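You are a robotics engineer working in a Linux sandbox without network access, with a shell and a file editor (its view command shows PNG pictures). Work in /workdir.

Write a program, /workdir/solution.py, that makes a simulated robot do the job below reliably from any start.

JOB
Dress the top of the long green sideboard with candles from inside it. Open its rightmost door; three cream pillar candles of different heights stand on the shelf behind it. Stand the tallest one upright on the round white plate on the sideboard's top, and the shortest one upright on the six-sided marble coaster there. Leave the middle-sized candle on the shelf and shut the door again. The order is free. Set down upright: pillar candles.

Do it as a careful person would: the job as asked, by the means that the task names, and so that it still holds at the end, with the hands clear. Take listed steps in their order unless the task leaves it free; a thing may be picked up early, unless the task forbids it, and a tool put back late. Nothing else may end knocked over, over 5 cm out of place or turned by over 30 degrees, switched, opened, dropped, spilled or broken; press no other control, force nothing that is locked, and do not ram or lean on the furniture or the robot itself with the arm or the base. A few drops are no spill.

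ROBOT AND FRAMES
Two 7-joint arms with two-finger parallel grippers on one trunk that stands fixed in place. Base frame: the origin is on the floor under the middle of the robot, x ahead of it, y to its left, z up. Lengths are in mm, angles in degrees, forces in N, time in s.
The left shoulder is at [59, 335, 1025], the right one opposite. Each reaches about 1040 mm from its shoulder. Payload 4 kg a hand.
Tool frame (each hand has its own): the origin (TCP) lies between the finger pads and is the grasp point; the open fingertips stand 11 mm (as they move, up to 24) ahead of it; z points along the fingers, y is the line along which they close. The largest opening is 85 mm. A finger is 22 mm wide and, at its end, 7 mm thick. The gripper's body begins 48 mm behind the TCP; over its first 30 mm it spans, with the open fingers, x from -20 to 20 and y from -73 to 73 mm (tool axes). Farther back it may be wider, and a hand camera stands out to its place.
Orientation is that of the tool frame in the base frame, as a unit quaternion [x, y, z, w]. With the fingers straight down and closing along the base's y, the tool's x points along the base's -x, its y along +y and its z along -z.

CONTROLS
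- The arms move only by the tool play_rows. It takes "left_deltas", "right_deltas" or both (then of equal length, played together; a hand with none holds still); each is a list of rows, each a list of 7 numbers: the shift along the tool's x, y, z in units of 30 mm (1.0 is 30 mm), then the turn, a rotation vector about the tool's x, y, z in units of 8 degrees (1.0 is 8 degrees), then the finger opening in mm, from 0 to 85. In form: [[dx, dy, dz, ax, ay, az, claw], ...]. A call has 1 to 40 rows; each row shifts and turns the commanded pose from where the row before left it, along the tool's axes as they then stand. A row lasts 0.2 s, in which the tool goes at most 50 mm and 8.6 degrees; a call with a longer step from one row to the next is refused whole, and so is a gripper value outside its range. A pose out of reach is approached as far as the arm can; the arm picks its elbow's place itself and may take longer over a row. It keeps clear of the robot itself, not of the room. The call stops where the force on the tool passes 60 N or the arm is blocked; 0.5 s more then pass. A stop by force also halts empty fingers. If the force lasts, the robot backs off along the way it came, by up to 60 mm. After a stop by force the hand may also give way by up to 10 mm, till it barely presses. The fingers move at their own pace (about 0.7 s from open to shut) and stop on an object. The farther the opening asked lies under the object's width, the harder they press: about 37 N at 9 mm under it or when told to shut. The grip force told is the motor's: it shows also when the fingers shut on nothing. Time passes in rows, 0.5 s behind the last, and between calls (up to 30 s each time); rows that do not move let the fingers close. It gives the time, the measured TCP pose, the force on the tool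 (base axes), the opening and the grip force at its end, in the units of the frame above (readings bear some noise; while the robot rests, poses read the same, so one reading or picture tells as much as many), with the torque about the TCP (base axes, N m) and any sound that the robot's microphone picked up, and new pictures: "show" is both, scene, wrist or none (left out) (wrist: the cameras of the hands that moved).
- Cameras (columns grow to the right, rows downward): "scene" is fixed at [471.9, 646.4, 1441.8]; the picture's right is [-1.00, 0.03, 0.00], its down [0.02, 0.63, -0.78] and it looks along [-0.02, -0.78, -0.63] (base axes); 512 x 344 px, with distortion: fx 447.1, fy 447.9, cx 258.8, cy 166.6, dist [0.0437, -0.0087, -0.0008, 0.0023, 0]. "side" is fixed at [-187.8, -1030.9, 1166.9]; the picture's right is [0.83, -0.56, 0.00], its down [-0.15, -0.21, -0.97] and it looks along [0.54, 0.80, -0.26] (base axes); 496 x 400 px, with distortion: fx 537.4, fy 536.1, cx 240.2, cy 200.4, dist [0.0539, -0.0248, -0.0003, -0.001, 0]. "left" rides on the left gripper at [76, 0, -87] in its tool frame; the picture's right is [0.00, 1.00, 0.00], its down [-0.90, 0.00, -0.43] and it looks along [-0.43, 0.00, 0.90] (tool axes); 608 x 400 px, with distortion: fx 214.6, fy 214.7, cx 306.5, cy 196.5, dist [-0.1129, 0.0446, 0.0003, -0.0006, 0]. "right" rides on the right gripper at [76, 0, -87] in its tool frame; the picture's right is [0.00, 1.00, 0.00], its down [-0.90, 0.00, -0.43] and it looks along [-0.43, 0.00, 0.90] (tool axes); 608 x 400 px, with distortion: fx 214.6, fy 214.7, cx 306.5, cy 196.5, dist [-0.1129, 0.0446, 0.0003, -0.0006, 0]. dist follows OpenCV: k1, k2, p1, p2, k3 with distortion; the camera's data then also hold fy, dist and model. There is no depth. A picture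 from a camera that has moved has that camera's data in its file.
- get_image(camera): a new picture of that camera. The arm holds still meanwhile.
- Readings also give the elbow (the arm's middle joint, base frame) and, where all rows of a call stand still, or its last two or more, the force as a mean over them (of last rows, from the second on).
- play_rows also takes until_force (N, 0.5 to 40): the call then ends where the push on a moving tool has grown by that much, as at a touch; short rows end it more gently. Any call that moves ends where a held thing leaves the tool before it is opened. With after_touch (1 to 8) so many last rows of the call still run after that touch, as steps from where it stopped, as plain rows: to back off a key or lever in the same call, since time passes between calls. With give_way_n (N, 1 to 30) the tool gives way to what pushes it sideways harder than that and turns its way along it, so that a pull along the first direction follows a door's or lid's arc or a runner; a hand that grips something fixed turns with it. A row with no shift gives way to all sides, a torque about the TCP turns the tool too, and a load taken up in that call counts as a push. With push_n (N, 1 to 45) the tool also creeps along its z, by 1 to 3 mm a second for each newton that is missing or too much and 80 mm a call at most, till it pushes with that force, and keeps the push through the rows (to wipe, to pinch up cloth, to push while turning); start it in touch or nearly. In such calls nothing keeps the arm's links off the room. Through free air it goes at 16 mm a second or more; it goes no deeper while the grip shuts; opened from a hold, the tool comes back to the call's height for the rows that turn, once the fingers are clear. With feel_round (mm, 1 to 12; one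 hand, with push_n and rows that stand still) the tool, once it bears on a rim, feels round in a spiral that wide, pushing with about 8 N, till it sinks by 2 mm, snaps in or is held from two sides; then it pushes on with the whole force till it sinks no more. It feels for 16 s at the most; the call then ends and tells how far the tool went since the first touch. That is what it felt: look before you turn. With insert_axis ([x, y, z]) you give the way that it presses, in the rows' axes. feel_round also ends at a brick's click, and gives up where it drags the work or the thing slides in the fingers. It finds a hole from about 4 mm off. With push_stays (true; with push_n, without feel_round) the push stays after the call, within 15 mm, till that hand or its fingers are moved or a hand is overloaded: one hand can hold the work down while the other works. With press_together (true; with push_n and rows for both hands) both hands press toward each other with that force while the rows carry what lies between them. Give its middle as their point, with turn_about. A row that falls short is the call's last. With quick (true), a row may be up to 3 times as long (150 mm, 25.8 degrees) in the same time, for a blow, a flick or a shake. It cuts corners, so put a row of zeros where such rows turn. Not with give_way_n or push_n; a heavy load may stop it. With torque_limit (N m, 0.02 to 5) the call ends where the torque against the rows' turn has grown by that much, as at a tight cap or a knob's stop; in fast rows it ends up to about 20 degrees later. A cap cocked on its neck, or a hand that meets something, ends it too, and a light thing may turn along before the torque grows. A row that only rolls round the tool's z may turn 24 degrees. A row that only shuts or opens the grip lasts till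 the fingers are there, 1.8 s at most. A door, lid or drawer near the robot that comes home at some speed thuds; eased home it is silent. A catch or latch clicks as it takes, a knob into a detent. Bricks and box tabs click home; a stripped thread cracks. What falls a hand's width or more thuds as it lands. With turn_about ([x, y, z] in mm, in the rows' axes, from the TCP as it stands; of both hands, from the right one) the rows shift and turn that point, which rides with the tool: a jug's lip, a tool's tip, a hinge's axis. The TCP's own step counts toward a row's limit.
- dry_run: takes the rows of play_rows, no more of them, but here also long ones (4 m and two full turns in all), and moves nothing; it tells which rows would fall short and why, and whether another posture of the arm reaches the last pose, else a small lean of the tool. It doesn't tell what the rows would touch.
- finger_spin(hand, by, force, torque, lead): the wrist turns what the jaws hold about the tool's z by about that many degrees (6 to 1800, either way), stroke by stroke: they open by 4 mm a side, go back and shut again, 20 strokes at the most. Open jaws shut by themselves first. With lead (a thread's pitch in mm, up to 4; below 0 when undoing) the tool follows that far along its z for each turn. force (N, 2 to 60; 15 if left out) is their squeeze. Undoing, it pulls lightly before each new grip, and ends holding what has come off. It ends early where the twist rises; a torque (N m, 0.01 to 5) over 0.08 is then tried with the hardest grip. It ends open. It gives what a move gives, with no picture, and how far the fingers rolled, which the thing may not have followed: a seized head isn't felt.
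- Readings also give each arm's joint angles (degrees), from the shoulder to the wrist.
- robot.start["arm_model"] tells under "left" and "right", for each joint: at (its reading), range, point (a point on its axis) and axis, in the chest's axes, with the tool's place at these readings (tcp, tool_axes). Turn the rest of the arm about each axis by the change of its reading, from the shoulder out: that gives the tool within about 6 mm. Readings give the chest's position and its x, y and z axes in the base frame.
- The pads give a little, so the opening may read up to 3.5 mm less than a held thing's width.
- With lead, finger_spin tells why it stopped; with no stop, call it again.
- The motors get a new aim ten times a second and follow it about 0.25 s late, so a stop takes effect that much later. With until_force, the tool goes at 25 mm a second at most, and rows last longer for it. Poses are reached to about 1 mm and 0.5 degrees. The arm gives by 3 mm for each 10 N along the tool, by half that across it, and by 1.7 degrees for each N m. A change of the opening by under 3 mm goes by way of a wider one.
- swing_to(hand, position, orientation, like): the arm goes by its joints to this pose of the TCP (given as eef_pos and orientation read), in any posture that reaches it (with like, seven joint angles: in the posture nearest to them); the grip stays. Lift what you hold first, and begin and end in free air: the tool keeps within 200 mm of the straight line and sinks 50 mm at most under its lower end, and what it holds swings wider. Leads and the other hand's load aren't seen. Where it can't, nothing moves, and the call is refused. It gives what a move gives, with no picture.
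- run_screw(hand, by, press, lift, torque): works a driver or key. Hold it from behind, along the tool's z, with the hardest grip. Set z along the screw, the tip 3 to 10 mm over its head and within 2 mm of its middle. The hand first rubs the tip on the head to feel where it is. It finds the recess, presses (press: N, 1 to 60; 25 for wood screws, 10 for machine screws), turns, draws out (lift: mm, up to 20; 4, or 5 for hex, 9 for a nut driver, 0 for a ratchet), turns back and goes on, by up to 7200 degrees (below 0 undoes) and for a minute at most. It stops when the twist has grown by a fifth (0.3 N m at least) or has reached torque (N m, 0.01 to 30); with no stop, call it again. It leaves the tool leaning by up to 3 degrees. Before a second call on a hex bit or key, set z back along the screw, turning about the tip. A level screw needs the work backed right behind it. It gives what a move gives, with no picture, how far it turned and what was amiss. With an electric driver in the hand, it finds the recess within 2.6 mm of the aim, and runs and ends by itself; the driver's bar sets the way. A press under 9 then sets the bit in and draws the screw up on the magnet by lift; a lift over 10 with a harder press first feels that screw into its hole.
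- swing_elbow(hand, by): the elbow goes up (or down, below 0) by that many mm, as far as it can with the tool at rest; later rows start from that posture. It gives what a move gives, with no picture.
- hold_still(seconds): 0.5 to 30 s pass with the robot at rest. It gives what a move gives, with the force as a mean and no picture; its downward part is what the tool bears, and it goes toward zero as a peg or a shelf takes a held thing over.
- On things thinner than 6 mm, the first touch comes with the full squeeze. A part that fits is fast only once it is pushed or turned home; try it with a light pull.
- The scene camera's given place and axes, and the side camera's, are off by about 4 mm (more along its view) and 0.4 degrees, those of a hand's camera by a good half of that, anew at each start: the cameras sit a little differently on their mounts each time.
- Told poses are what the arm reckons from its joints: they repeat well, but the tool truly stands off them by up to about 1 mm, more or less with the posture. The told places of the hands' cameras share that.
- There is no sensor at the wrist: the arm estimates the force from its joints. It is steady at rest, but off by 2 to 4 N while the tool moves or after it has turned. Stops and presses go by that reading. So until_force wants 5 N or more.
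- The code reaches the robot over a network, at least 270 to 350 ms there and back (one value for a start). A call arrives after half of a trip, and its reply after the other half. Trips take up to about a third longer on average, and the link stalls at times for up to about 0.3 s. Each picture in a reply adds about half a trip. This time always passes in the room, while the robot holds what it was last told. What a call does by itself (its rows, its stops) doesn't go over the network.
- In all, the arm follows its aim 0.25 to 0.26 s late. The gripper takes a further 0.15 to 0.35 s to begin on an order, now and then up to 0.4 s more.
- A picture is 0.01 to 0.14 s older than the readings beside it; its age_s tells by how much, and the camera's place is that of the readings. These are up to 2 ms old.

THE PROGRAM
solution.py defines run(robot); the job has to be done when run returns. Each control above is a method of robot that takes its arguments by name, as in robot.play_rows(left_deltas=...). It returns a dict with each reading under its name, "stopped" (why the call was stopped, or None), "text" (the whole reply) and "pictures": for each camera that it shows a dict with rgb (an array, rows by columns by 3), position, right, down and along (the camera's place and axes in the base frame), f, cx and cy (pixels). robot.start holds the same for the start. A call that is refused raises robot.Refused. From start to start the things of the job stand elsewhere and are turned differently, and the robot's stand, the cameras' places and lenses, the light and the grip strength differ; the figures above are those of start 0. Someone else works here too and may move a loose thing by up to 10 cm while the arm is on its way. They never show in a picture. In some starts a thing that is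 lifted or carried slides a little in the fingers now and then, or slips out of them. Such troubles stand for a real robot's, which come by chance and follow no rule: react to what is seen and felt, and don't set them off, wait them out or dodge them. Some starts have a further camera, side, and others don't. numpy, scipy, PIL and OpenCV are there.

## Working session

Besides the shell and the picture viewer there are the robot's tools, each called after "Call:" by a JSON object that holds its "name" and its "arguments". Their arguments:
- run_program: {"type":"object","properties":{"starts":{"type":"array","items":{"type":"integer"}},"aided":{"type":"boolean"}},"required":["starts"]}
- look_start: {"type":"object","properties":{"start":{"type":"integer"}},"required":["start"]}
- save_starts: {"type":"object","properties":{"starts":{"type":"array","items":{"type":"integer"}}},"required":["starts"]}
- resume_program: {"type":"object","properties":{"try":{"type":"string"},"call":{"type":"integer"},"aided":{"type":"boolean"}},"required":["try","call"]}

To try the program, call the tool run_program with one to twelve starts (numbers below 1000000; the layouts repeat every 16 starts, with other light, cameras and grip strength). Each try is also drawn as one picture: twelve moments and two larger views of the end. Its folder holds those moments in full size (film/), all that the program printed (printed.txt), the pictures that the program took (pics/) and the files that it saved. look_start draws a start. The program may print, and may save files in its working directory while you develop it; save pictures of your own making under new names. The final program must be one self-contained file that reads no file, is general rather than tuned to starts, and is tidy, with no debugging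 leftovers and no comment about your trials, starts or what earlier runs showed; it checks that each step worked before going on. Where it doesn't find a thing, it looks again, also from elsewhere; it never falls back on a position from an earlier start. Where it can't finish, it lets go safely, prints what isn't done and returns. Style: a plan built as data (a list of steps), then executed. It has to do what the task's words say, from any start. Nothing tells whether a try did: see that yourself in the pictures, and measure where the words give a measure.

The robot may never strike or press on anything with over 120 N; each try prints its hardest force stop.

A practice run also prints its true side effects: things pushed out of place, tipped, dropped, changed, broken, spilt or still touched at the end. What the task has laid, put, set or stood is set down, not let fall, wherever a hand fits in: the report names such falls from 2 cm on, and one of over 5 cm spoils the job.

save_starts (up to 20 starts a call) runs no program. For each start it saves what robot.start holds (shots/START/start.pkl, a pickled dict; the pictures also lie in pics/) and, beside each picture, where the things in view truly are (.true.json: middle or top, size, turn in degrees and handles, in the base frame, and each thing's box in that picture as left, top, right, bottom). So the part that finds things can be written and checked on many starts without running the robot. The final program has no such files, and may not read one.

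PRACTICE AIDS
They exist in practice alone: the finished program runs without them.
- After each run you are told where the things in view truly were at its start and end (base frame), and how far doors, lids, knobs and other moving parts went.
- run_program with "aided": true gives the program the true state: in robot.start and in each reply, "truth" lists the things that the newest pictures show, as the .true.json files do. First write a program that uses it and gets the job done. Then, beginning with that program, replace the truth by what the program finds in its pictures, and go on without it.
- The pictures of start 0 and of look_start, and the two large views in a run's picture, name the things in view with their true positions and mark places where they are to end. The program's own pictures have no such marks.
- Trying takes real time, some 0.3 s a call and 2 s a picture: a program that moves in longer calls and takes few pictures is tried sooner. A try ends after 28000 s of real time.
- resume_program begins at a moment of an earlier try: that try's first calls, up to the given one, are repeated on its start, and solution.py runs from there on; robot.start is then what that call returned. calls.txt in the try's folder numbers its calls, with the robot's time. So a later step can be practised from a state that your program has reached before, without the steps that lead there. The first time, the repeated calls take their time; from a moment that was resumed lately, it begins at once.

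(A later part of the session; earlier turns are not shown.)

```bash
cd /workdir/dev && wc -l *.py && cat p1_geo.py
```

```text
    54 base.py
    66 d_log.py
    18 d_truth.py
    36 e1.py
    36 e2.py
    31 e3.py
    21 ev.py
    34 kin0.py
    11 layouts.py
    14 lk.py
    11 mont.py
   365 old_p4_job.py
   294 p1_geo.py
   400 p2_plan.py
   113 p4_drive.py
   450 p5_job.py
    18 t9.py
    20 t9b.py
    28 t_mc.py
    18 t_plan.py
    32 viz.py
  2070 total
"""Dress the green sideboard with two of the pillar candles that stand inside it.

Lengths are in mm and angles in degrees. All planning is done in the sideboard's own frame, which
is found from pictures: its origin lies on the floor under the hinge of the rightmost door, u points
into the sideboard, v to the left along its front and z up.
"""
from dataclasses import dataclass, replace

import cv2
import numpy as np
from scipy import ndimage, optimize
from scipy.spatial.transform import Rotation

HANDS = ("left", "right")
UP = np.array([0.0, 0.0, 1.0])

# The furniture's measures.
TOP_Z, TOP_FRONT, TOP_BACK = 760.0, 11.0, 460.0
SHELF_Z, SHELF_FRONT = 475.0, 85.0
DOOR_FACE, DOOR_WIDTH, DOOR_FOOT_Z, DOOR_TOP_Z = -5.0, 495.0, 232.0, 738.0
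TAB_V, TAB_WIDTH, TAB_SPACING, TAB_LIP, TAB_LIP_Z = 467.0, 35.0, 77.0, -25.0, 729.0
CANDLE_RADIUS = 35.0
OPEN_GAP, TAB_GAP, CANDLE_SQUEEZE = 85.0, 62.0, 50.0

# Room kept free, as boxes (low corner, high corner) and upright cylinders (u, v, radius, foot, top).
CARCASS = [
    ((TOP_FRONT, -5, 717), (TOP_BACK, 2100, TOP_Z)),                    # top
    ((12, -5, 0), (TOP_BACK, 9, TOP_Z)),                                # right wall
    ((0, 0, 622), (90, 36, 678)),                                       # upper hinge
    ((SHELF_FRONT, 0, 0), (TOP_BACK, 2100, SHELF_Z)),                   # shelf
    ((DOOR_FACE, 503, 0), (16, 2100, DOOR_TOP_Z)),                      # other doors
    ((TAB_LIP, 526, 726), (TOP_FRONT, 562, 742)),                       # next door's tab
    ((TOP_BACK - 15, -100, 0), (900, 2100, 2400)),                      # back and wall
    ((-320, -1600, 0), (700, -340, 1120)),                              # side table and its load
]
ORNAMENTS = [
    ((208, 216, TOP_Z), (336, 342, 1270)),                              # lamp
    ((190, 535, TOP_Z), (265, 600, 975)),                               # bowl's end with its tag
    ((110, 575, TOP_Z), (370, 700, 975)),
    ((50, 660, TOP_Z), (TOP_BACK, 1150, 975)),                          # bowl
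    ((50, 1100, TOP_Z), (TOP_BACK, 2100, 1600)),                        # what stands beyond it
]
LAMPSHADE = (272, 279, 215, 1255, 1560)
DOOR = [((DOOR_FACE, 0, DOOR_FOOT_Z), (15, DOOR_WIDTH, DOOR_TOP_Z)),
        ((TAB_LIP, 449, 726), (10, 485, 742))]

# The robot's own trunk, in the base frame.
TRUNK_BOXES = [((-92, -465, 695), (172, 465, 740)), ((-110, -110, 1520), (110, 110, 1800))]
TRUNK_POSTS = [(0, 0, 80, 0, 700), (-39, 0, 35, 740, 1800),
               (60, 330, 52, 740, 1040), (60, -330, 52, 740, 1040)]

# The hand as balls in the tool frame: x, y, z, radius, and how much of a jaw's travel each shares.
FINGER_BALLS = np.array([(x, side * y, z, r, side * share) for side in (-1, 1) for x in (-8, 8)
                         for y, z, r, share in ((46.5, 9, 4, 1), (46.5, -6, 4, 1), (52, -24, 7, 1),
                                                (67, -40, 8, 0.9))])
HAND_BALLS = np.array([(0, 56, -63, 17, 0.4), (0, -56, -63, 17, -0.4), (0, 54, -88, 17, 0),
                       (0, -54, -88, 17, 0), (0, 22, -68, 22, 0), (0, -22, -68, 22, 0),
                       (83, 10, -98, 22, 0), (83, -10, -98, 22, 0), (-40, 0, -102, 26, 0),
                       (60, 28, -153, 25, 0), (60, -28, -153, 25, 0), (60, 0, -153, 25, 0),
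                       (0, 0, -112, 41, 0), (0, 0, -148, 41, 0), (0, 0, -184, 40, 0),
                       (0, 0, -220, 41, 0), (0, 0, -262, 48, 0), (0, 0, -309, 60, 0)])
UPPER_ARM = [(0.4, 56), (0.55, 56), (0.7, 56), (0.85, 62), (1.0, 72)]   # share of the link, radius
FOREARM = [(0.2, 60), (0.4, 52), (0.6, 50), (0.8, 54)]
CAMERA_AT = np.array([76.0, 0.0, -87.0])


class Failure(Exception):
    """A step could not be done."""


# ---------------------------------------------------------------- geometry

def vectors(*parts):
    """Stack numbers or arrays, broadcast against each other, along a new last axis."""
    return np.stack(np.broadcast_arrays(*parts), -1).astype(float)


def length(v):
    return np.sqrt(np.einsum("...i,...i->...", v, v))


def direction(heading, pitch=0.0):
    """The unit vector with this heading, pitched down by this much."""
    h, p = np.radians(heading), np.radians(pitch)
    return vectors(np.cos(h) * np.cos(p), np.sin(h) * np.cos(p), -np.sin(p))


def about_z(angle):
    return np.stack([direction(angle), direction(angle + 90.0), direction(angle, -90.0)], -1)


def tool_axes(heading, pitch, roll=0.0):
    """Tool axes whose fingers point that way; with no roll the camera rides on top."""
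    heading, pitch, roll = np.broadcast_arrays(heading, pitch, roll)
    level = np.stack([direction(heading, pitch - 90.0), direction(heading - 90.0),
                      direction(heading, pitch)], -1)
    return level @ about_z(roll)


def turned(axes, v):
    return (axes @ np.asarray(v, float)[..., None])[..., 0]


def turn_between(a, b):
    """The rotation vector (radians, outer frame) that takes axes a to axes b."""
    return Rotation.from_matrix(b @ np.swapaxes(a, -1, -2)).as_rotvec()


@dataclass(frozen=True)
class Site:
    """Where the sideboard stands in the base frame."""
    x: float = 0.0
    y: float = 0.0
    yaw: float = 0.0

    @property
    def axes(self):
        return about_z(self.yaw)

    def to_base(self, points):
        return points @ self.axes.T + (self.x, self.y, 0.0)

    def from_base(self, points):
        return (np.asarray(points, float) - (self.x, self.y, 0.0)) @ self.axes


@dataclass(frozen=True)
class Candle:
    """An upright candle: the middle of its foot, and its height."""
    u: float
    v: float
    z: float
    height: float

    @property
    def foot(self):
        return np.array([self.u, self.v, self.z])

    @property
    def inside(self):
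        return self.z < DOOR_TOP_Z

    def post(self, slack=0.0):
        return self.u, self.v, CANDLE_RADIUS - slack, self.z, self.z + self.height


@dataclass(frozen=True)
class Stand:
    """A flat thing to stand a candle on, and how far from its middle a candle may end."""
    radius: float
    corners: int
    rim_z: float
    bed_z: float
    leeway: float


STANDS = {"plate": Stand(100.0, 0, TOP_Z + 19, TOP_Z + 6, 25.0), "coaster": Stand(50.0, 6, TOP_Z + 8, TOP_Z + 8, 13.0)}


def box_distance(points, boxes):
    """Distance from each point to the nearest box; below 0 inside one."""
    parts, nearest = np.moveaxis(points, -1, 0).astype(np.float32), np.float32(1e4)
    for low, high in boxes:
        out = [np.maximum(a - part, part - b) for part, a, b in zip(parts, low, high)]
        outside = np.sqrt(sum(np.maximum(o, 0) ** 2 for o in out))
        nearest = np.minimum(nearest, outside + np.minimum(np.maximum.reduce(out), 0))
    return nearest


def post_distance(points, posts):
    """Distance from each point to the nearest upright cylinder; below 0 inside one."""
    (x, y, z), nearest = np.moveaxis(points, -1, 0), np.full(points.shape[:-1], 1e4)
    for u, v, radius, foot, top in posts:
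        side, end = np.sqrt((x - u) ** 2 + (y - v) ** 2) - radius, np.maximum(foot - z, z - top)
        outside = np.sqrt(np.maximum(side, 0) ** 2 + np.maximum(end, 0) ** 2)
        nearest = np.minimum(nearest, outside + np.minimum(np.maximum(side, end), 0))
    return nearest


def ball_distance(points, balls):
    """Distance from each point to the nearest ball (rows of x, y, z, radius)."""
    flat, middles = points.reshape(-1, 3).astype(np.float32), balls[:, :3].astype(np.float32)
    squares = (flat ** 2).sum(1)[:, None] - 2 * flat @ middles.T + (middles ** 2).sum(1)
    gaps = np.sqrt(np.maximum(squares, 0)) - balls[:, 3].astype(np.float32)
    return gaps.min(1).reshape(points.shape[:-1])


@dataclass(frozen=True)
class Room:
    """All that an arm has to keep clear of. A door angle of None leaves the door out."""
    site: Site
    door: object = 0.0
    posts: tuple = ()
    balls: object = None

    def trunk_distance(self, points):
        points = self.site.to_base(points)
        return np.minimum(box_distance(points, TRUNK_BOXES), post_distance(points, TRUNK_POSTS))

    def distance(self, points):
        nearest = np.minimum(box_distance(points, CARCASS + ORNAMENTS), self.trunk_distance(points))
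        nearest = np.minimum(nearest, post_distance(points, (LAMPSHADE, *self.posts)))
        if self.door is not None:
            nearest = np.minimum(nearest, box_distance(points @ about_z(self.door), DOOR))
        if self.balls is not None:
            nearest = np.minimum(nearest, ball_distance(points, self.balls))
        return nearest


class Arm:
    """One arm's kinematics in the sideboard's frame, for many postures at once."""

    def __init__(self, start, hand, site):
        model = start["arm_model"][hand]
        axes = site.axes.T @ np.array(start["chest axes"]).T
        chest = site.from_base(start["chest position"])
        self.hand = hand
        self.home = np.array(model["at"], float)
        self.low, self.high = np.array(model["range"], float).T
        self.points = np.array(model["point"]) @ axes.T + chest
        spins = np.array(model["axis"]) @ axes.T
        self.spins = spins / length(spins)[:, None]
        self.skews = np.cross(np.eye(3), self.spins[:, None])
        self.tcp = axes @ model["tcp"] + chest
        self.tool = Rotation.from_matrix(axes @ np.array(model["tool_axes"]).T).as_matrix()
        self.shoulder = self.points[1]
        self.wrist_back = length(self.tcp - self.points[5])
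        self.span = length(self.points[3] - self.shoulder) + length(self.points[5] - self.points[3])

    def pose(self, q):
        """TCP, tool axes, joint places and Jacobian (metres, radians) of each posture."""
        angles = np.radians(q - self.home)[..., None, None]
        own = np.eye(3) + np.sin(angles) * self.skews + (1 - np.cos(angles)) * (self.skews @ self.skews)
        axes, places, spins = np.eye(3), [np.broadcast_to(self.points[0], (len(q), 3))], []
        for i, link in enumerate(np.diff(np.vstack([self.points, self.tcp]), axis=0)):
            axes = axes @ own[:, i]
            spins.append(axes @ self.spins[i])
            places.append(places[-1] + axes @ link)
        tcp, joints, spins = places[-1], np.stack(places[:-1], 1), np.stack(spins, 1)
        jacobian = np.concatenate([np.cross(spins, tcp[:, None] - joints) / 1000, spins], 2)
        return tcp, axes @ self.tool, joints, jacobian.transpose(0, 2, 1)

    def approach(self, q, tcp, axes, rounds, damping=1e-5):
        """Move each posture to its pose by the least joint travel, as the arm itself does."""
        for _ in range(rounds):
            at, now, _, jacobian = self.pose(q)
            miss = np.hstack([(tcp - at) / 1000, turn_between(now, axes)])[..., None]
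            back = jacobian.transpose(0, 2, 1)
            step = np.degrees(back @ np.linalg.solve(jacobian @ back + damping * np.eye(6), miss))[..., 0]
            q = q + step * np.minimum(1, 45 / (np.abs(step).max(1, keepdims=True) + 1e-9))
        return q

    def may_reach(self, tcp, axes):
        return length(tcp - self.wrist_back * axes[..., 2] - self.shoulder) < self.span

    def balls(self, pose, gap):
        """Middles (posture, ball, 3) and radii of the balls that cover fingers, hand and arm."""
        tcp, axes, joints, _ = pose
        local, radii = hand_balls(gap)
        links = [(joints[:, a] + share * (joints[:, b] - joints[:, a]), radius)
                 for a, b, parts in ((1, 3, UPPER_ARM), (3, 5, FOREARM)) for share, radius in parts]
        middles = np.concatenate([tcp[:, None] + local @ axes.transpose(0, 2, 1),
                                  np.stack([middle for middle, _ in links], 1)], 1)
        return middles, np.r_[radii, [radius for _, radius in links]]

    def volume(self, postures, gap=OPEN_GAP, grow=0.0):
        """The room that these postures take up, as rows of x, y, z, radius."""
        middles, radii = self.balls(self.pose(np.atleast_2d(postures)), gap)
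        radii = np.broadcast_to(radii + grow, middles.shape[:2])
        balls = np.concatenate([middles, radii[..., None]], 2).reshape(-1, 4)
        return balls[np.unique(np.round(balls / 25), axis=0, return_index=True)[1]]

    def margin(self, q, room, gap=OPEN_GAP, pose=None):
        """How safe each posture is, in mm or their like: the least of its clearances."""
        pose = pose or self.pose(q)
        middles, radii = self.balls(pose, gap)
        clear = least_clearance(room.distance(middles) - radii)
        inside = np.minimum(q - self.low, self.high - q).min(1)
        return np.minimum(clear, 2.0 * (inside - 2.0))


def least_clearance(gaps):
    """The least gap of each row of balls; the fingers' place is known best, so theirs count more."""
    count = len(FINGER_BALLS)
    return np.minimum(2.5 * gaps[:, :count].min(1), gaps[:, count:].min(1))


def hand_balls(gap):
    balls = np.vstack([FINGER_BALLS, HAND_BALLS])
    local = balls[:, :3].copy()
    local[:, 1] -= balls[:, 4] * (OPEN_GAP - gap) / 2
    local[:, 2] += np.abs(balls[:, 4]) * (OPEN_GAP - gap) * 0.18
    return local, balls[:, 3]
```

```bash
cd /workdir/dev && cat p2_plan.py
```

```text
# ---------------------------------------------------------------- planning

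AMPLE = 22.0    # a margin beyond this makes a route no better
LEAST = 1.5     # a route with less margin is given up


class Routes:
    """A batch of candidate tool paths for one arm, each with the postures it leads through.

    Every entry of `data` has one row per route. Routes branch over options, grow by straight legs
    and are dropped as soon as they come too near to anything.
    """

    def __init__(self, arm, **data):
        self.arm = arm
        self.data = {"margin": np.array([AMPLE]), "cost": np.zeros(1),
                     **{name: np.asarray(value, float)[None] for name, value in data.items()}}

    def __len__(self):
        return len(self.data["margin"])

    def __getitem__(self, name):
        return self.data[name]

    def __setitem__(self, name, value):
        self.data[name] = value

    def keep(self, which):
        self.data = {name: value[which] for name, value in self.data.items()}
        return self

    def branch(self, **options):
        for name, values in options.items():
            count = len(self)
            self.keep(np.repeat(np.arange(count), len(values)))
            self[name] = np.tile(np.asarray(values, float), count)
        return self

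    def worth(self):
        return self["margin"] - self["cost"]

    def prune(self, count, *kinds):
        """Keep the best routes, taking in turn from each kind so that all kinds stay alive."""
        self.keep(np.argsort(-self.worth(), kind="stable"))
        if kinds and len(self):
            kind = np.unique(np.column_stack([self[name] for name in kinds]), axis=0, return_inverse=True)[1]
            seen, rank = {}, []
            for k in kind.ravel():
                seen[k] = seen.get(k, -1) + 1
                rank.append(seen[k])
            self.keep(np.argsort(rank, kind="stable"))
        return self.keep(slice(count))

    def limit(self, margin):
        self["margin"] = np.minimum(self["margin"], margin)
        return self.keep(self["margin"] >= LEAST)

    def begin(self, tcp, axes, room, gap, seeds, rng):
        """Find postures for each route's first pose, from random seeds."""
        self["tcp"], self["axes"] = tcp, axes
        self.keep(self.arm.may_reach(tcp, axes))
        local, radii = hand_balls(gap)
        middles = self["tcp"][:, None] + local @ self["axes"].transpose(0, 2, 1)
        self.limit(least_clearance(room.distance(middles) - radii))
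        if len(self):
            self.branch(seed=np.arange(seeds))
            q = rng.uniform((-90, 15, -100, 40, -170, -90, -170), (90, 90, 100, 120, 170, 90, 170), (len(self), 7))
            q = self.arm.approach(q, self["tcp"], self["axes"], 12, 2e-3)
            q = self.arm.approach(q, self["tcp"], self["axes"], 4)
            self["q"] = (q + 180) % 360 - 180
            self.judge(room, gap)
        return self

    def judge(self, room, gap):
        """Weigh the present postures: clearance, joint limits, singularity and the held candle."""
        pose = self.arm.pose(self["q"])
        tcp, axes, _, jacobian = pose
        agility = np.sqrt(np.abs(np.linalg.eigvalsh(jacobian @ jacobian.transpose(0, 2, 1))[:, 0]))
        margin = np.minimum(self.arm.margin(self["q"], room, gap, pose), 600 * (agility - 0.012))
        if "load" in self.data:
            held = tcp[:, None] + self["load"] @ axes.transpose(0, 2, 1)
            margin = np.minimum(margin, room.distance(held).min(1) - CANDLE_RADIUS)
        missed = (length(tcp - self["tcp"]) > 2) | (length(turn_between(axes, self["axes"])) > 0.02)
        return self.limit(np.where(missed, -1, margin))

    def go(self, tcp, axes, room, gap):
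        """Add a straight leg to these poses."""
        if not len(self):
            return self
        self["goal"], self["goal axes"] = tcp, axes
        steps = max(length(tcp - self["tcp"]).max() / 25, length(turn_between(self["axes"], axes)).max() / 0.1)
        for left in range(int(steps) + 1, 0, -1):
            turn = turn_between(self["axes"], self["goal axes"]) / left
            self["tcp"] = self["tcp"] + (self["goal"] - self["tcp"]) / left
            self["axes"] = Rotation.from_rotvec(turn).as_matrix() @ self["axes"]
            self["q"] = self.arm.approach(self["q"], self["tcp"], self["axes"], 2)
            self[f"posture {len(self.data)}"] = self["q"]
            if not len(self.judge(room, gap)):
                break
        return self

    def ranked(self):
        """The routes one by one as plain dicts, best first."""
        for i in np.argsort(-self.worth()):
            route = {name: value[i] for name, value in self.data.items()}
            postures = [value for name, value in route.items() if name.startswith("posture")]
            yield {**route, "hand": self.arm.hand, "worth": route["margin"] - route["cost"],
                   "postures": np.array(postures + [route["q"]])}


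def best_first(batches):
    return sorted((route for routes in batches for route in routes.ranked()), key=lambda r: -r["worth"])


def joint_travel(a, b):
    """A measure of the work of swinging between postures; the big joints count most."""
    return np.abs(a - b) @ (1.0, 1.0, 0.8, 0.8, 0.4, 0.5, 0.25)


def swing_margin(arm, a, b, room, gap):
    """The least margin on the straight joint paths from postures a to postures b, and ahead."""
    a, b = np.broadcast_arrays(np.atleast_2d(a), np.atleast_2d(b))
    steps = int(np.clip(joint_travel(a, b).max() / 4, 4, 70))
    shares = np.linspace(0, 1, steps + 1)
    least, alive = np.full(len(a), np.inf), np.arange(len(a))
    ends = [arm.margin(end, room, gap)[:, None] for end in (a, b)]
    travel = joint_travel(a, b)[:, None]
    for offset in (2, 0, 1, 3):
        part = shares[offset::4]
        q = a[alive, None] + part[:, None] * (b - a)[alive, None]
        margin = arm.margin(q.reshape(-1, 7), room, gap).reshape(len(alive), len(part))
        wanted = np.minimum(np.minimum(ends[0][alive] - 2 + part * travel[alive] * 0.7,
                                       ends[1][alive] - 2 + (1 - part) * travel[alive] * 0.7), AMPLE)
        least[alive] = np.minimum(least[alive], (margin - wanted).min(1))
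        alive = alive[least[alive] >= 0]
        if not len(alive):
            break
    return least


def find_swing(arm, start, goal, room, gap, rng):
    """Postures that lead clear of everything from start to goal, or None."""
    if swing_margin(arm, start, goal, room, gap)[0] >= 0:
        return [goal]
    paths = [[[start]], [[goal]]]
    for spread in (15, 25, 40, 40, 60):
        vias = start + rng.uniform(-0.1, 1.1, (240, 1)) * (goal - start) + rng.normal(0, spread, (240, 7))
        vias = vias[arm.margin(vias, room, gap) > AMPLE][:90]
        if not len(vias):
            continue
        reached = []
        for tree in paths:
            costs = np.array([joint_travel(path[-1], vias) + 0.3 * path_travel(path) for path in tree])
            nearest = [tree[i] for i in costs.argmin(0)]
            clear = swing_margin(arm, np.array([path[-1] for path in nearest]), vias, room, gap) >= 0
            reached.append({i: nearest[i] + [vias[i]] for i in np.flatnonzero(clear)})
            tree.extend(reached[-1].values())
        joined = [reached[0][i] + reached[1][i][-2::-1] for i in reached[0] if i in reached[1]]
        if joined:
            return min(joined, key=path_travel)[1:]
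    return None


def path_travel(path):
    return sum(joint_travel(a, b) for a, b in zip(path, path[1:]))


def split_swing(arm, a, b):
    """Cut a swing into hops in which the tool keeps near its straight line, as swing_to demands."""
    shares = np.linspace(0, 1, 13)[:, None]
    tcp = arm.pose(a + shares * (b - a))[0]
    strays = length(tcp - (tcp[0] + shares * (tcp[-1] - tcp[0]))).max()
    if strays < 130 and tcp[:, 2].min() > min(tcp[0, 2], tcp[-1, 2]) - 30 and np.abs(b - a).max() < 150:
        return [b]
    return split_swing(arm, a, (a + b) / 2) + split_swing(arm, (a + b) / 2, b)


def tab_pose(angle, pitch, roll, back=0.0):
    """The pose that holds the door's tab by its two sides, or stands back from it along the fingers."""
    fingers = direction(0.0, pitch)
    corner = 21 * fingers + 11 * direction(0.0, pitch - 90.0)
    hold = vectors(DOOR_FACE - 4.5 - np.maximum(corner[..., 0], 11), TAB_V, TAB_LIP_Z + 10)
    return turned(about_z(angle), hold - back * fingers), tool_axes(angle, pitch, roll)


def widest_door(room):
    """The widest angle to which the door swings clear of the robot's trunk."""
    edge = vectors(np.array([TAB_LIP, DOOR_FACE, 15, 15]), np.array([485, DOOR_WIDTH, DOOR_WIDTH, DOOR_WIDTH]),
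                   np.array([730, 730, 730, 400]))
    angles = np.arange(0.0, 91.0)
    clear = room.trunk_distance(edge @ about_z(angles).transpose(0, 2, 1)).min(1) > 15
    return angles[np.cumprod(clear).sum() - 1]


def door_routes(arm, now, room, first, last, rng):
    """Ways to take the tab at one door angle and lead it to another."""
    routes = Routes(arm, gap=TAB_GAP).branch(pitch=(66, 74, 82, 90, 98, 106), roll=(0, 180))
    routes.begin(*tab_pose(first, routes["pitch"], routes["roll"], 75), replace(room, door=first), TAB_GAP, 40, rng)
    if not len(routes):
        return routes
    routes["start"] = routes["q"]
    routes["cost"] = joint_travel(routes["q"], now) / 60 + np.abs(routes["pitch"] - 86) / 10
    routes.prune(120, "pitch", "roll")
    free = replace(room, door=None)
    routes.go(*tab_pose(first, routes["pitch"], routes["roll"]), free, TAB_GAP)
    for angle in np.linspace(first, last, int(abs(last - first) / 6) + 2)[1:]:
        routes.go(*tab_pose(angle, routes["pitch"], routes["roll"]), free, TAB_GAP)
    return routes.go(*tab_pose(last, routes["pitch"], routes["roll"], 75), free, TAB_GAP)


LIFT, CARRY_Z, OUTSIDE_U = 14.0, TOP_Z + 65.0, -62.0
HELD_GAP = 2 * CANDLE_RADIUS


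def grip_pose(grip, place):
    """The tool pose that holds an upright candle at a place: its foot's u, v, z and the hand's heading.

    A grip has the tool's pitch and roll, the TCP's `rise` over the foot and how far the candle's
    axis stands `ahead` of the TCP.
    """
    rise, ahead, heading = np.asarray(grip["rise"]), np.asarray(grip["ahead"]), place[..., 3]
    return (place[..., :3] + rise[..., None] * UP - ahead[..., None] * direction(heading),
            tool_axes(heading, grip["pitch"], grip["roll"]))


def drawn_back(place, back, rise=0.0, bearing=0.0):
    """The place that lies this far back from another, against its heading turned by the bearing."""
    way = direction(place[..., 3] + bearing)
    return place + vectors(-back * way[..., 0], -back * way[..., 1], rise, 0.0)


def hand_margin(grip, place, room, gap):
    tcp, axes = grip_pose(grip, place)
    local, radii = hand_balls(gap)
    return least_clearance(room.distance(tcp[:, None] + local @ axes.transpose(0, 2, 1)) - radii)


class CandleRoutes(Routes):
    """Routes that go from place to place with one grip."""

    def lead(self, name, place, room, gap):
        if len(self):
            self[name] = self["place"] = np.broadcast_to(place, (len(self), 4))
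            self.go(*grip_pose(self, self["place"]), room, gap)
        return self

    def take_load(self, height):
        """From here on the routes carry the candle, as three balls along its axis."""
        heights = np.linspace(CANDLE_RADIUS + 25, max(height - 22, CANDLE_RADIUS + 25), 3)
        centres = vectors(self["ahead"][:, None], 0.0, heights - self["rise"][:, None])
        self["load"] = centres @ tool_axes(0.0, self["pitch"], self["roll"])

    def choose_grips(self, candle, room, gap, firm):
        """Branch over the side grips of a candle that leave room for the hand.

        A firm grip lies well under the candle's top and in full view of the hand's camera.
        """
        self.branch(heading=np.arange(-75, 76, 5), pitch=np.arange(6, 39, 4), roll=(0,) if firm else (0, 180),
                    under=(30, 42, 60, 75) if firm else (20, 30, 42, 60, 75), ahead=(0, 6))
        pitch, under, ahead = np.radians(self["pitch"]), self["under"], self["ahead"]
        palm_to_rim = 48 - (CANDLE_RADIUS - ahead) * np.cos(pitch) - under * np.sin(pitch)
        palm_to_side = 48 * np.cos(pitch) - 20 * np.sin(pitch) - CANDLE_RADIUS + ahead
        self["rise"] = candle.height - under
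        self["place"] = vectors(*candle.foot, self["heading"])
        self["cost"] = (np.abs(self["pitch"] - 18) / 8 + self["roll"] / 40 + ahead / 4 + np.maximum(42 - under, 0) / 3
                        + np.abs(self["rise"] - 0.55 * candle.height) / 15)
        self.keep((self["rise"] >= 0.4 * candle.height) & (np.maximum(palm_to_rim, palm_to_side) >= 2))
        self.keep(self.arm.may_reach(*grip_pose(self, self["place"])))
        self.limit(hand_margin(self, self["place"], room, gap))
        self.limit(hand_margin(self, drawn_back(self["place"], 0, LIFT), room, HELD_GAP))
        self.limit(hand_margin(self, drawn_back(self["place"], 50), room, gap))
        self["tier"] = self["pitch"] // 14
        return self.prune(170, "heading", "roll", "tier")

    def add_way_in(self, now, room, candle, gap, rng):
        """Find the way from free air to each grip, planned backward from the grip."""
        self.begin(*grip_pose(self, self["place"]), room, gap, 14, rng)
        if not len(self):
            return self
        self["grip"], self["grip q"] = self["place"], self["q"]
        self["cost"] = self["cost"] + joint_travel(self["q"], now) / 100
        self.prune(200, "heading", "roll", "tier").branch(reach=(60, 125))
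        self["cost"] = self["cost"] + (125 - self["reach"]) / 30
        self.lead("stand off", drawn_back(self["grip"], self["reach"]), room, gap)
        if candle.inside:
            self.prune(110, "heading", "roll").branch(aside=(-70, 0, 70, 140), veer=(0, 0.5))
            self["cost"] = self["cost"] + np.abs(self["aside"]) / 200 + self["veer"]
            place = self["place"]
            self.lead("entry", vectors(OUTSIDE_U, place[:, 1] + self["aside"], place[:, 2] + 15,
                                       place[:, 3] * (1 - self["veer"])), room, gap)
        else:
            self.lead("entry", drawn_back(self["place"], 20, 40), room, gap)
        self["start"] = self["q"]
        self.prune(70, "heading", "roll")
        if len(self):
            self["q"], self["place"] = self["grip q"], self["grip"]
            self["tcp"], self["axes"] = grip_pose(self, self["grip"])
        return self

    def add_drawing(self, room):
        """Draw the lifted candle from among its neighbours."""
        self.branch(back=(40, 100), bearing=(-55, 0, 55))
        self["cost"] = self["cost"] + np.abs(self["bearing"]) / 55
        self.lead("drawn", drawn_back(self["place"], self["back"], 0, self["bearing"]), room, HELD_GAP)
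        return self.prune(70, "heading", "roll", "bearing")

    def add_way_out(self, room):
        """Take the candle out of the cupboard and raise it over the top's edge."""
        self.branch(shift=(-130, -60, 0, 60, 130), swerve=(-25, 0, 25))
        self["cost"] = self["cost"] + np.abs(self["shift"]) / 150 + np.abs(self["swerve"]) / 50
        place = self["place"] + vectors(0.0, self["shift"], 0.0, self["swerve"])
        self.lead("outside", vectors(OUTSIDE_U, *place.T[1:]), room, HELD_GAP)
        self["facing"] = self["place"][:, 3] // 10
        place = self.prune(200, "facing", "shift")["place"]
        self.lead("raised", vectors(OUTSIDE_U, place[:, 1], CARRY_Z, place[:, 3]), room, HELD_GAP)
        return self.prune(50, "facing", "tier")

    def add_way_down(self, room, spots):
        """Carry the candle over one of the spots (best first), set it down and draw the open hand back."""
        self.branch(spot=range(len(spots)), last=np.arange(-75, 76, 15), lead_in=(0, 110))
        self["cost"] = (self["cost"] + np.abs(self["last"] - self["place"][:, 3]) / 60 + self["lead_in"] / 200
                        + self["spot"] / 2)
        self["down"] = np.column_stack([spots[self["spot"].astype(int)], self["last"]])
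        self.keep(self.arm.may_reach(*grip_pose(self, self["down"])))
        self.limit(hand_margin(self, self["down"], room, OPEN_GAP)).prune(600, "spot", "last", "lead_in")
        height = CARRY_Z - spots[0, 2] if spots[0, 2] > DOOR_TOP_Z else LIFT
        self.lead("before", drawn_back(self["down"], self["lead_in"], height), room, HELD_GAP)
        self.lead("over", drawn_back(self["down"], 0, height), room, HELD_GAP)
        self.data.pop("load")
        self.lead("down", self["down"], room, HELD_GAP)
        return self.lead("away", drawn_back(self["down"], 110, LIFT), room, OPEN_GAP)


def fetch_routes(arm, now, room, candle, spots, gap, rng):
    """Ways for one arm to take a candle from the shelf or the top and stand it on one of the spots."""
    to_top = spots[0, 2] > DOOR_TOP_Z
    routes = CandleRoutes(arm, gap=gap).choose_grips(candle, room, gap, firm=to_top)
    if not len(routes) or not len(routes.add_way_in(now, room, candle, gap, rng)):
        return routes
    routes.take_load(candle.height)
    routes.lead("lifted", drawn_back(routes["grip"], 0, LIFT), room, HELD_GAP)
    if not candle.inside:
        routes.lead("raised", drawn_back(routes["grip"], 0, CARRY_Z - candle.z), room, HELD_GAP)
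    elif len(routes.add_drawing(room)) and to_top:
        routes.add_way_out(room)
    return routes.add_way_down(room, spots)


def placing_routes(arm, now, room, grip, place, height, spots):
    """Ways to stand a candle on one of the spots from the place where it is now held aloft."""
    tcp, axes = arm.pose(now[None])[:2]
    routes = CandleRoutes(arm, q=now, tcp=tcp[0], axes=axes[0], place=place, **grip)
    routes.take_load(height)
    return routes.add_way_down(room, spots)


def free_spots(room, z, shunned):
    """The spots near the front of the shelf or the top that have the most room round them, best first."""
    front = TOP_FRONT if z > DOOR_TOP_Z else SHELF_FRONT
    spots = vectors(front + np.array([[52.0], [85.0]]), np.arange(70.0, 480.0, 30.0), z).reshape(-1, 3)
    roominess = np.minimum(post_distance(spots + 4 * UP, room.posts), np.minimum(spots[:, 1], 540 - spots[:, 1]))
    roominess[length(spots - shunned) < 40] = 0
    best = np.argsort(-roominess)[:6]
    return spots[best[roominess[best] > CANDLE_RADIUS + 8]]


@dataclass(frozen=True)
class Outlook:
    """Points that a camera is to see, and the spans of distance, elevation and heading to see them from."""
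    sights: np.ndarray
    distances: tuple
    elevations: tuple
    headings: tuple


def view_routes(arm, now, room, outlook, blockers, shunned, rng):
    """Postures from which the hand's camera has all the sights in the open part of its picture."""
    sights, count = outlook.sights, 700
    routes = Routes(arm).branch(distance=rng.uniform(*outlook.distances, count))
    heading, elevation = rng.uniform(*outlook.headings, count), rng.uniform(*outlook.elevations, count)
    eye = sights.mean(0) - routes["distance"][:, None] * direction(heading, elevation)
    roll = rng.choice([0.0, 180.0], count) + rng.normal(0, 25, count)
    axes = tool_axes(heading, elevation, roll) @ Rotation.from_euler("y", 13, degrees=True).as_matrix()
    routes["eye"], routes["tcp"], routes["axes"] = eye, eye - turned(axes, CAMERA_AT), axes
    seen = (sights - eye[:, None]) @ axes
    tilt = np.degrees(np.arctan2(-seen[..., 0], seen[..., 2]))
    framed = (tilt > -10) & (tilt < 32) & (np.abs(seen[..., 1]) < seen[..., 2])
    lines = eye[:, None, None] + np.linspace(0.05, 0.85, 17)[:, None] * (sights - eye[:, None])[:, :, None]
    hidden = (replace(room, posts=(), balls=blockers).distance(lines) < 4).any(2)
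    routes["cost"] = 12 * (hidden | ~framed).mean(1) * len(sights) ** 0.5 + routes["distance"] / 100
    for place in shunned:
        routes["cost"] = routes["cost"] + np.maximum(160 - length(eye - place), 0) / 10
    routes.keep(arm.may_reach(routes["tcp"], axes)).prune(160)
    routes.begin(routes["tcp"], routes["axes"], room, OPEN_GAP, 5, rng)
    if len(routes):
        routes["start"] = routes["q"]
        routes["cost"] = routes["cost"] + joint_travel(routes["q"], now) / 80
    return routes.prune(25)
```

```bash
cd /workdir/dev && cat p4_drive.py && cat d_truth.py d_log.py
```

```text
# ---------------------------------------------------------------- driving the robot

def other_hand(hand):
    return HANDS[1 - HANDS.index(hand)]


class Driver:
    """Moves the arms and takes pictures, all in the sideboard's frame."""

    def __init__(self, robot):
        self.robot = robot
        self.reading = robot.start
        self.rng = np.random.default_rng(1)
        self.asked_gap = dict.fromkeys(HANDS, OPEN_GAP)
        self.loads = {}
        self.set_site(Site())

    def set_site(self, site):
        self.site = site
        self.aimed = {}
        self.arms = {hand: Arm(self.robot.start, hand, site) for hand in HANDS}

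    def posture(self, hand):
        return np.array(self.reading[f"{hand}_joint angles"], float)

    def gap(self, hand):
        return self.reading[f"{hand}_finger_gap"]

    def force(self, hand):
        return np.array(self.reading[f"{hand}_wrist_force"]) @ self.site.axes

    def pose(self, hand):
        axes = Rotation.from_quat(self.reading[f"{hand}_orientation"]).as_matrix()
        return self.site.from_base(self.reading[f"{hand}_eef_pos"]), self.site.axes.T @ axes

    def aim(self, hand):
        """The pose that the next rows start from: the last one asked for if it was reached, else the present one."""
        pose = self.pose(hand)
        aimed = self.aimed.get(hand, pose)
        return aimed if length(aimed[0] - pose[0]) < 5 else pose

    def volume(self, hand, grow=0.0):
        """The balls that cover an arm and what it holds."""
        tcp, axes = self.pose(hand)
        load = [(*(tcp + axes @ middle), CANDLE_RADIUS + 6 + grow) for middle in self.loads.get(hand, ())]
        return np.vstack([self.arms[hand].volume(self.posture(hand), self.gap(hand), grow), *load])

    def play(self, hand, rows, **options):
        """Play rows in calls of at most 40; tell why they were stopped, or None."""
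        for first in range(0, len(rows), 40):
            part = [[float(x) for x in (*row, self.asked_gap[hand])] for row in rows[first:first + 40]]
            self.reading = self.robot.play_rows(**{f"{hand}_deltas": part}, **options)
            if self.reading["stopped"]:
                self.aimed.pop(hand, None)
                return self.reading["stopped"]
        return None

    def glide(self, hand, poses, stride=30.0, ease=True, **options):
        """Lead the tool straight through the poses, by at most `stride` mm a row."""
        (tcp, axes), rows = self.aim(hand), []
        for goal, goal_axes in poses:
            shift, turn = goal - tcp, turn_between(axes, goal_axes)
            count = max(length(shift) / stride, np.degrees(length(turn)) / min(7.5, stride / 3))
            paces = np.ones(int(count) + 1)
            if ease:
                paces = np.r_[0.2, 0.55, paces, 0.55, 0.2] if count > 1.5 else np.r_[0.5, 1.0, 0.5]
            for share in paces / paces.sum():
                rows.append(np.r_[share * shift @ axes / 30, np.degrees(share * turn @ axes) / 8])
                axes = Rotation.from_rotvec(share * turn).as_matrix() @ axes
            tcp = tcp + shift
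        self.aimed[hand] = tcp, axes
        return self.play(hand, rows, **options)

    def move(self, hand, poses, stride=30.0, ease=True):
        """Glide, and make sure that the tool arrived."""
        stopped = self.glide(hand, poses, stride, ease)
        missed = length(self.pose(hand)[0] - poses[-1][0])
        if stopped or missed > 8:
            raise Failure(f"the {hand} hand ended {missed:.0f} mm from its goal ({stopped or 'out of reach'})")

    def set_gap(self, hand, gap):
        if gap != self.asked_gap[hand] or abs(gap - self.gap(hand)) > 3:
            self.asked_gap[hand] = gap
            self.play(hand, [np.zeros(6)])
        return self.gap(hand)

    def swing(self, hand, postures):
        """Swing through the postures; tell whether the arm followed them."""
        arm = self.arms[hand]
        self.aimed.pop(hand, None)
        for goal in postures:
            for q in split_swing(arm, self.posture(hand), goal):
                tcp, axes = (part[0] for part in arm.pose(q[None])[:2])
                try:
                    self.reading = self.robot.swing_to(
                        hand=hand, position=self.site.to_base(tcp).tolist(), like=q.tolist(),
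                        orientation=Rotation.from_matrix(self.site.axes @ axes).as_quat().tolist())
                except self.robot.Refused:
                    return False
                if self.reading["stopped"] or np.abs(self.posture(hand) - q).max() > 12:
                    return False
        return True

    def look(self, camera):
        return self.view(self.robot.get_image(camera=camera)["pictures"][camera], camera)

    def view(self, picture, camera):
        """A picture with the parts that the arms hide marked as unseen."""
        balls = np.vstack([self.volume(hand) for hand in HANDS if hand != camera])
        return View(picture, self.site, balls, self.gap(camera) if camera in HANDS else None)



# ---- development only: perception from truth
class View:
    def __init__(s, picture, site, *a): s.site = site; s.eye = site.from_base(picture['position'])
def find_site(*a):
    d = SPY.truth['fourth sideboard door']; P = np.array(d['pivot']); H = np.array(d['handles'][0])
    return Site(P[0], P[1], round((np.degrees(np.arctan2(*(H - P)[1::-1])) - 92.45 - d['now']) / 5) * 5)
fit_site = find_site
def _candles(view):
    return [Candle(*view.site.from_base(t['centre'])[:2], t['foot_top_z'][0], t['size'][2]) for n, t in SPY.truth.items() if 'candle' in n and t['tilt'] < 20]
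def find_door(view, guess): return SPY.truth['fourth sideboard door']['now']
def find_stand(view, stand, *a): return view.site.from_base(SPY.truth['marble coaster' if stand.corners else 'side plate']['centre'])[:2]
def find_shelf_candles(view): return [c for c in _candles(view) if abs(c.z - SHELF_Z) < 5]
def fit_candle(view, guess): return next((c for c in _candles(view) if length(c.foot - guess.foot) < 25), None)
def fit_grip(view, pose, grip, height):
    c = min(_candles(view), key=lambda c: abs(c.height - height))
    t = [t for n, t in SPY.truth.items() if 'candle' in n and t['size'][2] == c.height][0]
    return {**grip, 'rise': pose[0][2] - t['centre'][2] + height / 2}

# ---- development only: logging wrapper
import pickle as _pk, time as _time, sys as _sys
_log = open('log.txt', 'w')
def LOG(*a):
    print(*a, file=_log, flush=True)
def _f(x, n=0):
    return '[' + ' '.join(f'{v:.{n}f}' for v in np.ravel(x)) + ']'
class Spy:
    def __init__(s, robot):
        s.r = robot; s.start = robot.start; s.Refused = robot.Refused; s.truth = {}; s.n = 0; s.job = None; s.last = robot.start; s.calls = 0; s.seen = {}; globals()['SPY'] = s
        s.note(robot.start)
    def note(s, r):
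        for t in r.get('truth', []) or []: s.truth[t['name']] = t
    def where(s):
        f = _sys._getframe(2); names = []
        while f:
            if f.f_code.co_name not in ('play', 'glide', '<genexpr>', '<module>', 'run', '_run') and 'self' in f.f_locals and isinstance(f.f_locals['self'], (Driver, Errand)): names.append(f.f_code.co_name)
            f = f.f_back
        return '<'.join([n for n in names if n not in ('look', 'move', 'go', '_new_start', 'travel')][:3])
    def told(s, w, h, r):
        s.last = r; s.note(r); s.calls += 1
        j = s.job
        extra = [l for l in r['text'].split('\n') if not l.startswith(('t:', 'left_', 'right_', 'chest', 'left joints', 'right joints'))]
        aim = j.aimed.get(h)
        LOG(s.calls, f"t={r['t']}", w, h[0], _f(j.site.from_base(r[h + '_eef_pos']), 1), 'e=%.1f' % length(aim[0] - j.site.from_base(r[h + '_eef_pos'])) if aim else '', 'F', _f(np.array(r[h + '_wrist_force']) @ j.site.axes), 'gap', r[h + '_finger_gap'], 'q', _f(r[h + '_joint angles']), r['stopped'] or '', ' | '.join(extra))
    def play_rows(s, **k):
        r = s.r.play_rows(**k); s.told(s.where(), 'left' if 'left_deltas' in k else 'right', r); return r
    def hold_still(s, **k):
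        r = s.r.hold_still(**k); s.told(s.where(), 'left', r); return r
    def swing_to(s, **k):
        try: r = s.r.swing_to(**k)
        except s.r.Refused as e:
            LOG('REFUSED', s.where(), e, _f(k['like'])); raise
        s.told(s.where() + ' dq=%.0f' % np.abs(np.array(r[k['hand'] + '_joint angles']) - k['like']).max(), k['hand'], r); return r
    def get_image(s, **k):
        r = s.r.get_image(**k); s.note(r); s.n += 1; s.calls += 1
        w = s.where(); j = s.job; ex = []
        for t in r.get('truth', []) or []:
            if any(x in t['name'] for x in ('candle', 'plate', 'coaster')):
                c = j.site.from_base(t['centre']); old = s.seen.get(t['name']); s.seen[t['name']] = c
                near = [h for h in HANDS if length(j.pose(h)[0] - c) < 90 and 'candle' in t['name']]
                if near: ex.append(f"{t['name'][:5]}-tcp{_f(c - j.pose(near[0])[0])} tilt{t.get('tilt')} z{t['foot_top_z'][0]:.0f}")
                elif old is not None and length(old - c) > 3: ex.append(f"MOVED {t['name']} {_f(old)}->{_f(c)} tilt{t.get('tilt')}")
        LOG(s.calls, 'look', s.n, k['camera'], w, *ex)
        p = dict(r['pictures'][k['camera']]); p['png'] = cv2.imencode('.png', p.pop('rgb'))[1]
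        j = s.job
        _pk.dump(dict(pic=p, cam=k['camera'], where=w, truth=dict(s.truth), reading={a: b for a, b in s.last.items() if a != 'pictures'}, model=s.start['arm_model'],
                      site=(j.site.x, j.site.y, j.site.yaw), door=j.door, candles={n: (c.u, c.v, c.z, c.height) for n, c in j.candles.items()}, stands=dict(j.stands), loads=dict(j.loads), errand=getattr(s, 'errand', None) and dict(grip=s.errand.grip, name=s.errand.name, height=s.errand.height, hand=s.errand.hand)), open(f'look{s.n:02d}.pkl', 'wb'))
        return r
_init, _start_route, _run = Job.__init__, Job.start_route, run
def _new_init(self, robot):
    robot.job = self; _init(self, robot)
def _new_start(self, routes, *a, **k):
    r = _start_route(self, routes, *a, **k)
    if r is None: LOG('ROUTE none of', len(routes)); return r
    LOG('ROUTE', r['hand'], ' '.join(f'{n}={v:.0f}' for n, v in r.items() if np.ndim(v) == 0 and n != 'hand'), 'end', _f(r['q']), 'cpu %.0f' % _time.process_time())
    return r
Job.__init__, Job.start_route = _new_init, _new_start
_einit = Errand.__init__
def _new_einit(self, *a):
    _einit(self, *a); SPY.errand = self
Errand.__init__ = _new_einit
Failure.__init__ = lambda self, *a: (LOG('FAILURE', *a), Exception.__init__(self, *a))[1]
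def run(robot):
    _run(Spy(robot)); LOG('END cpu %.0f' % _time.process_time())
```

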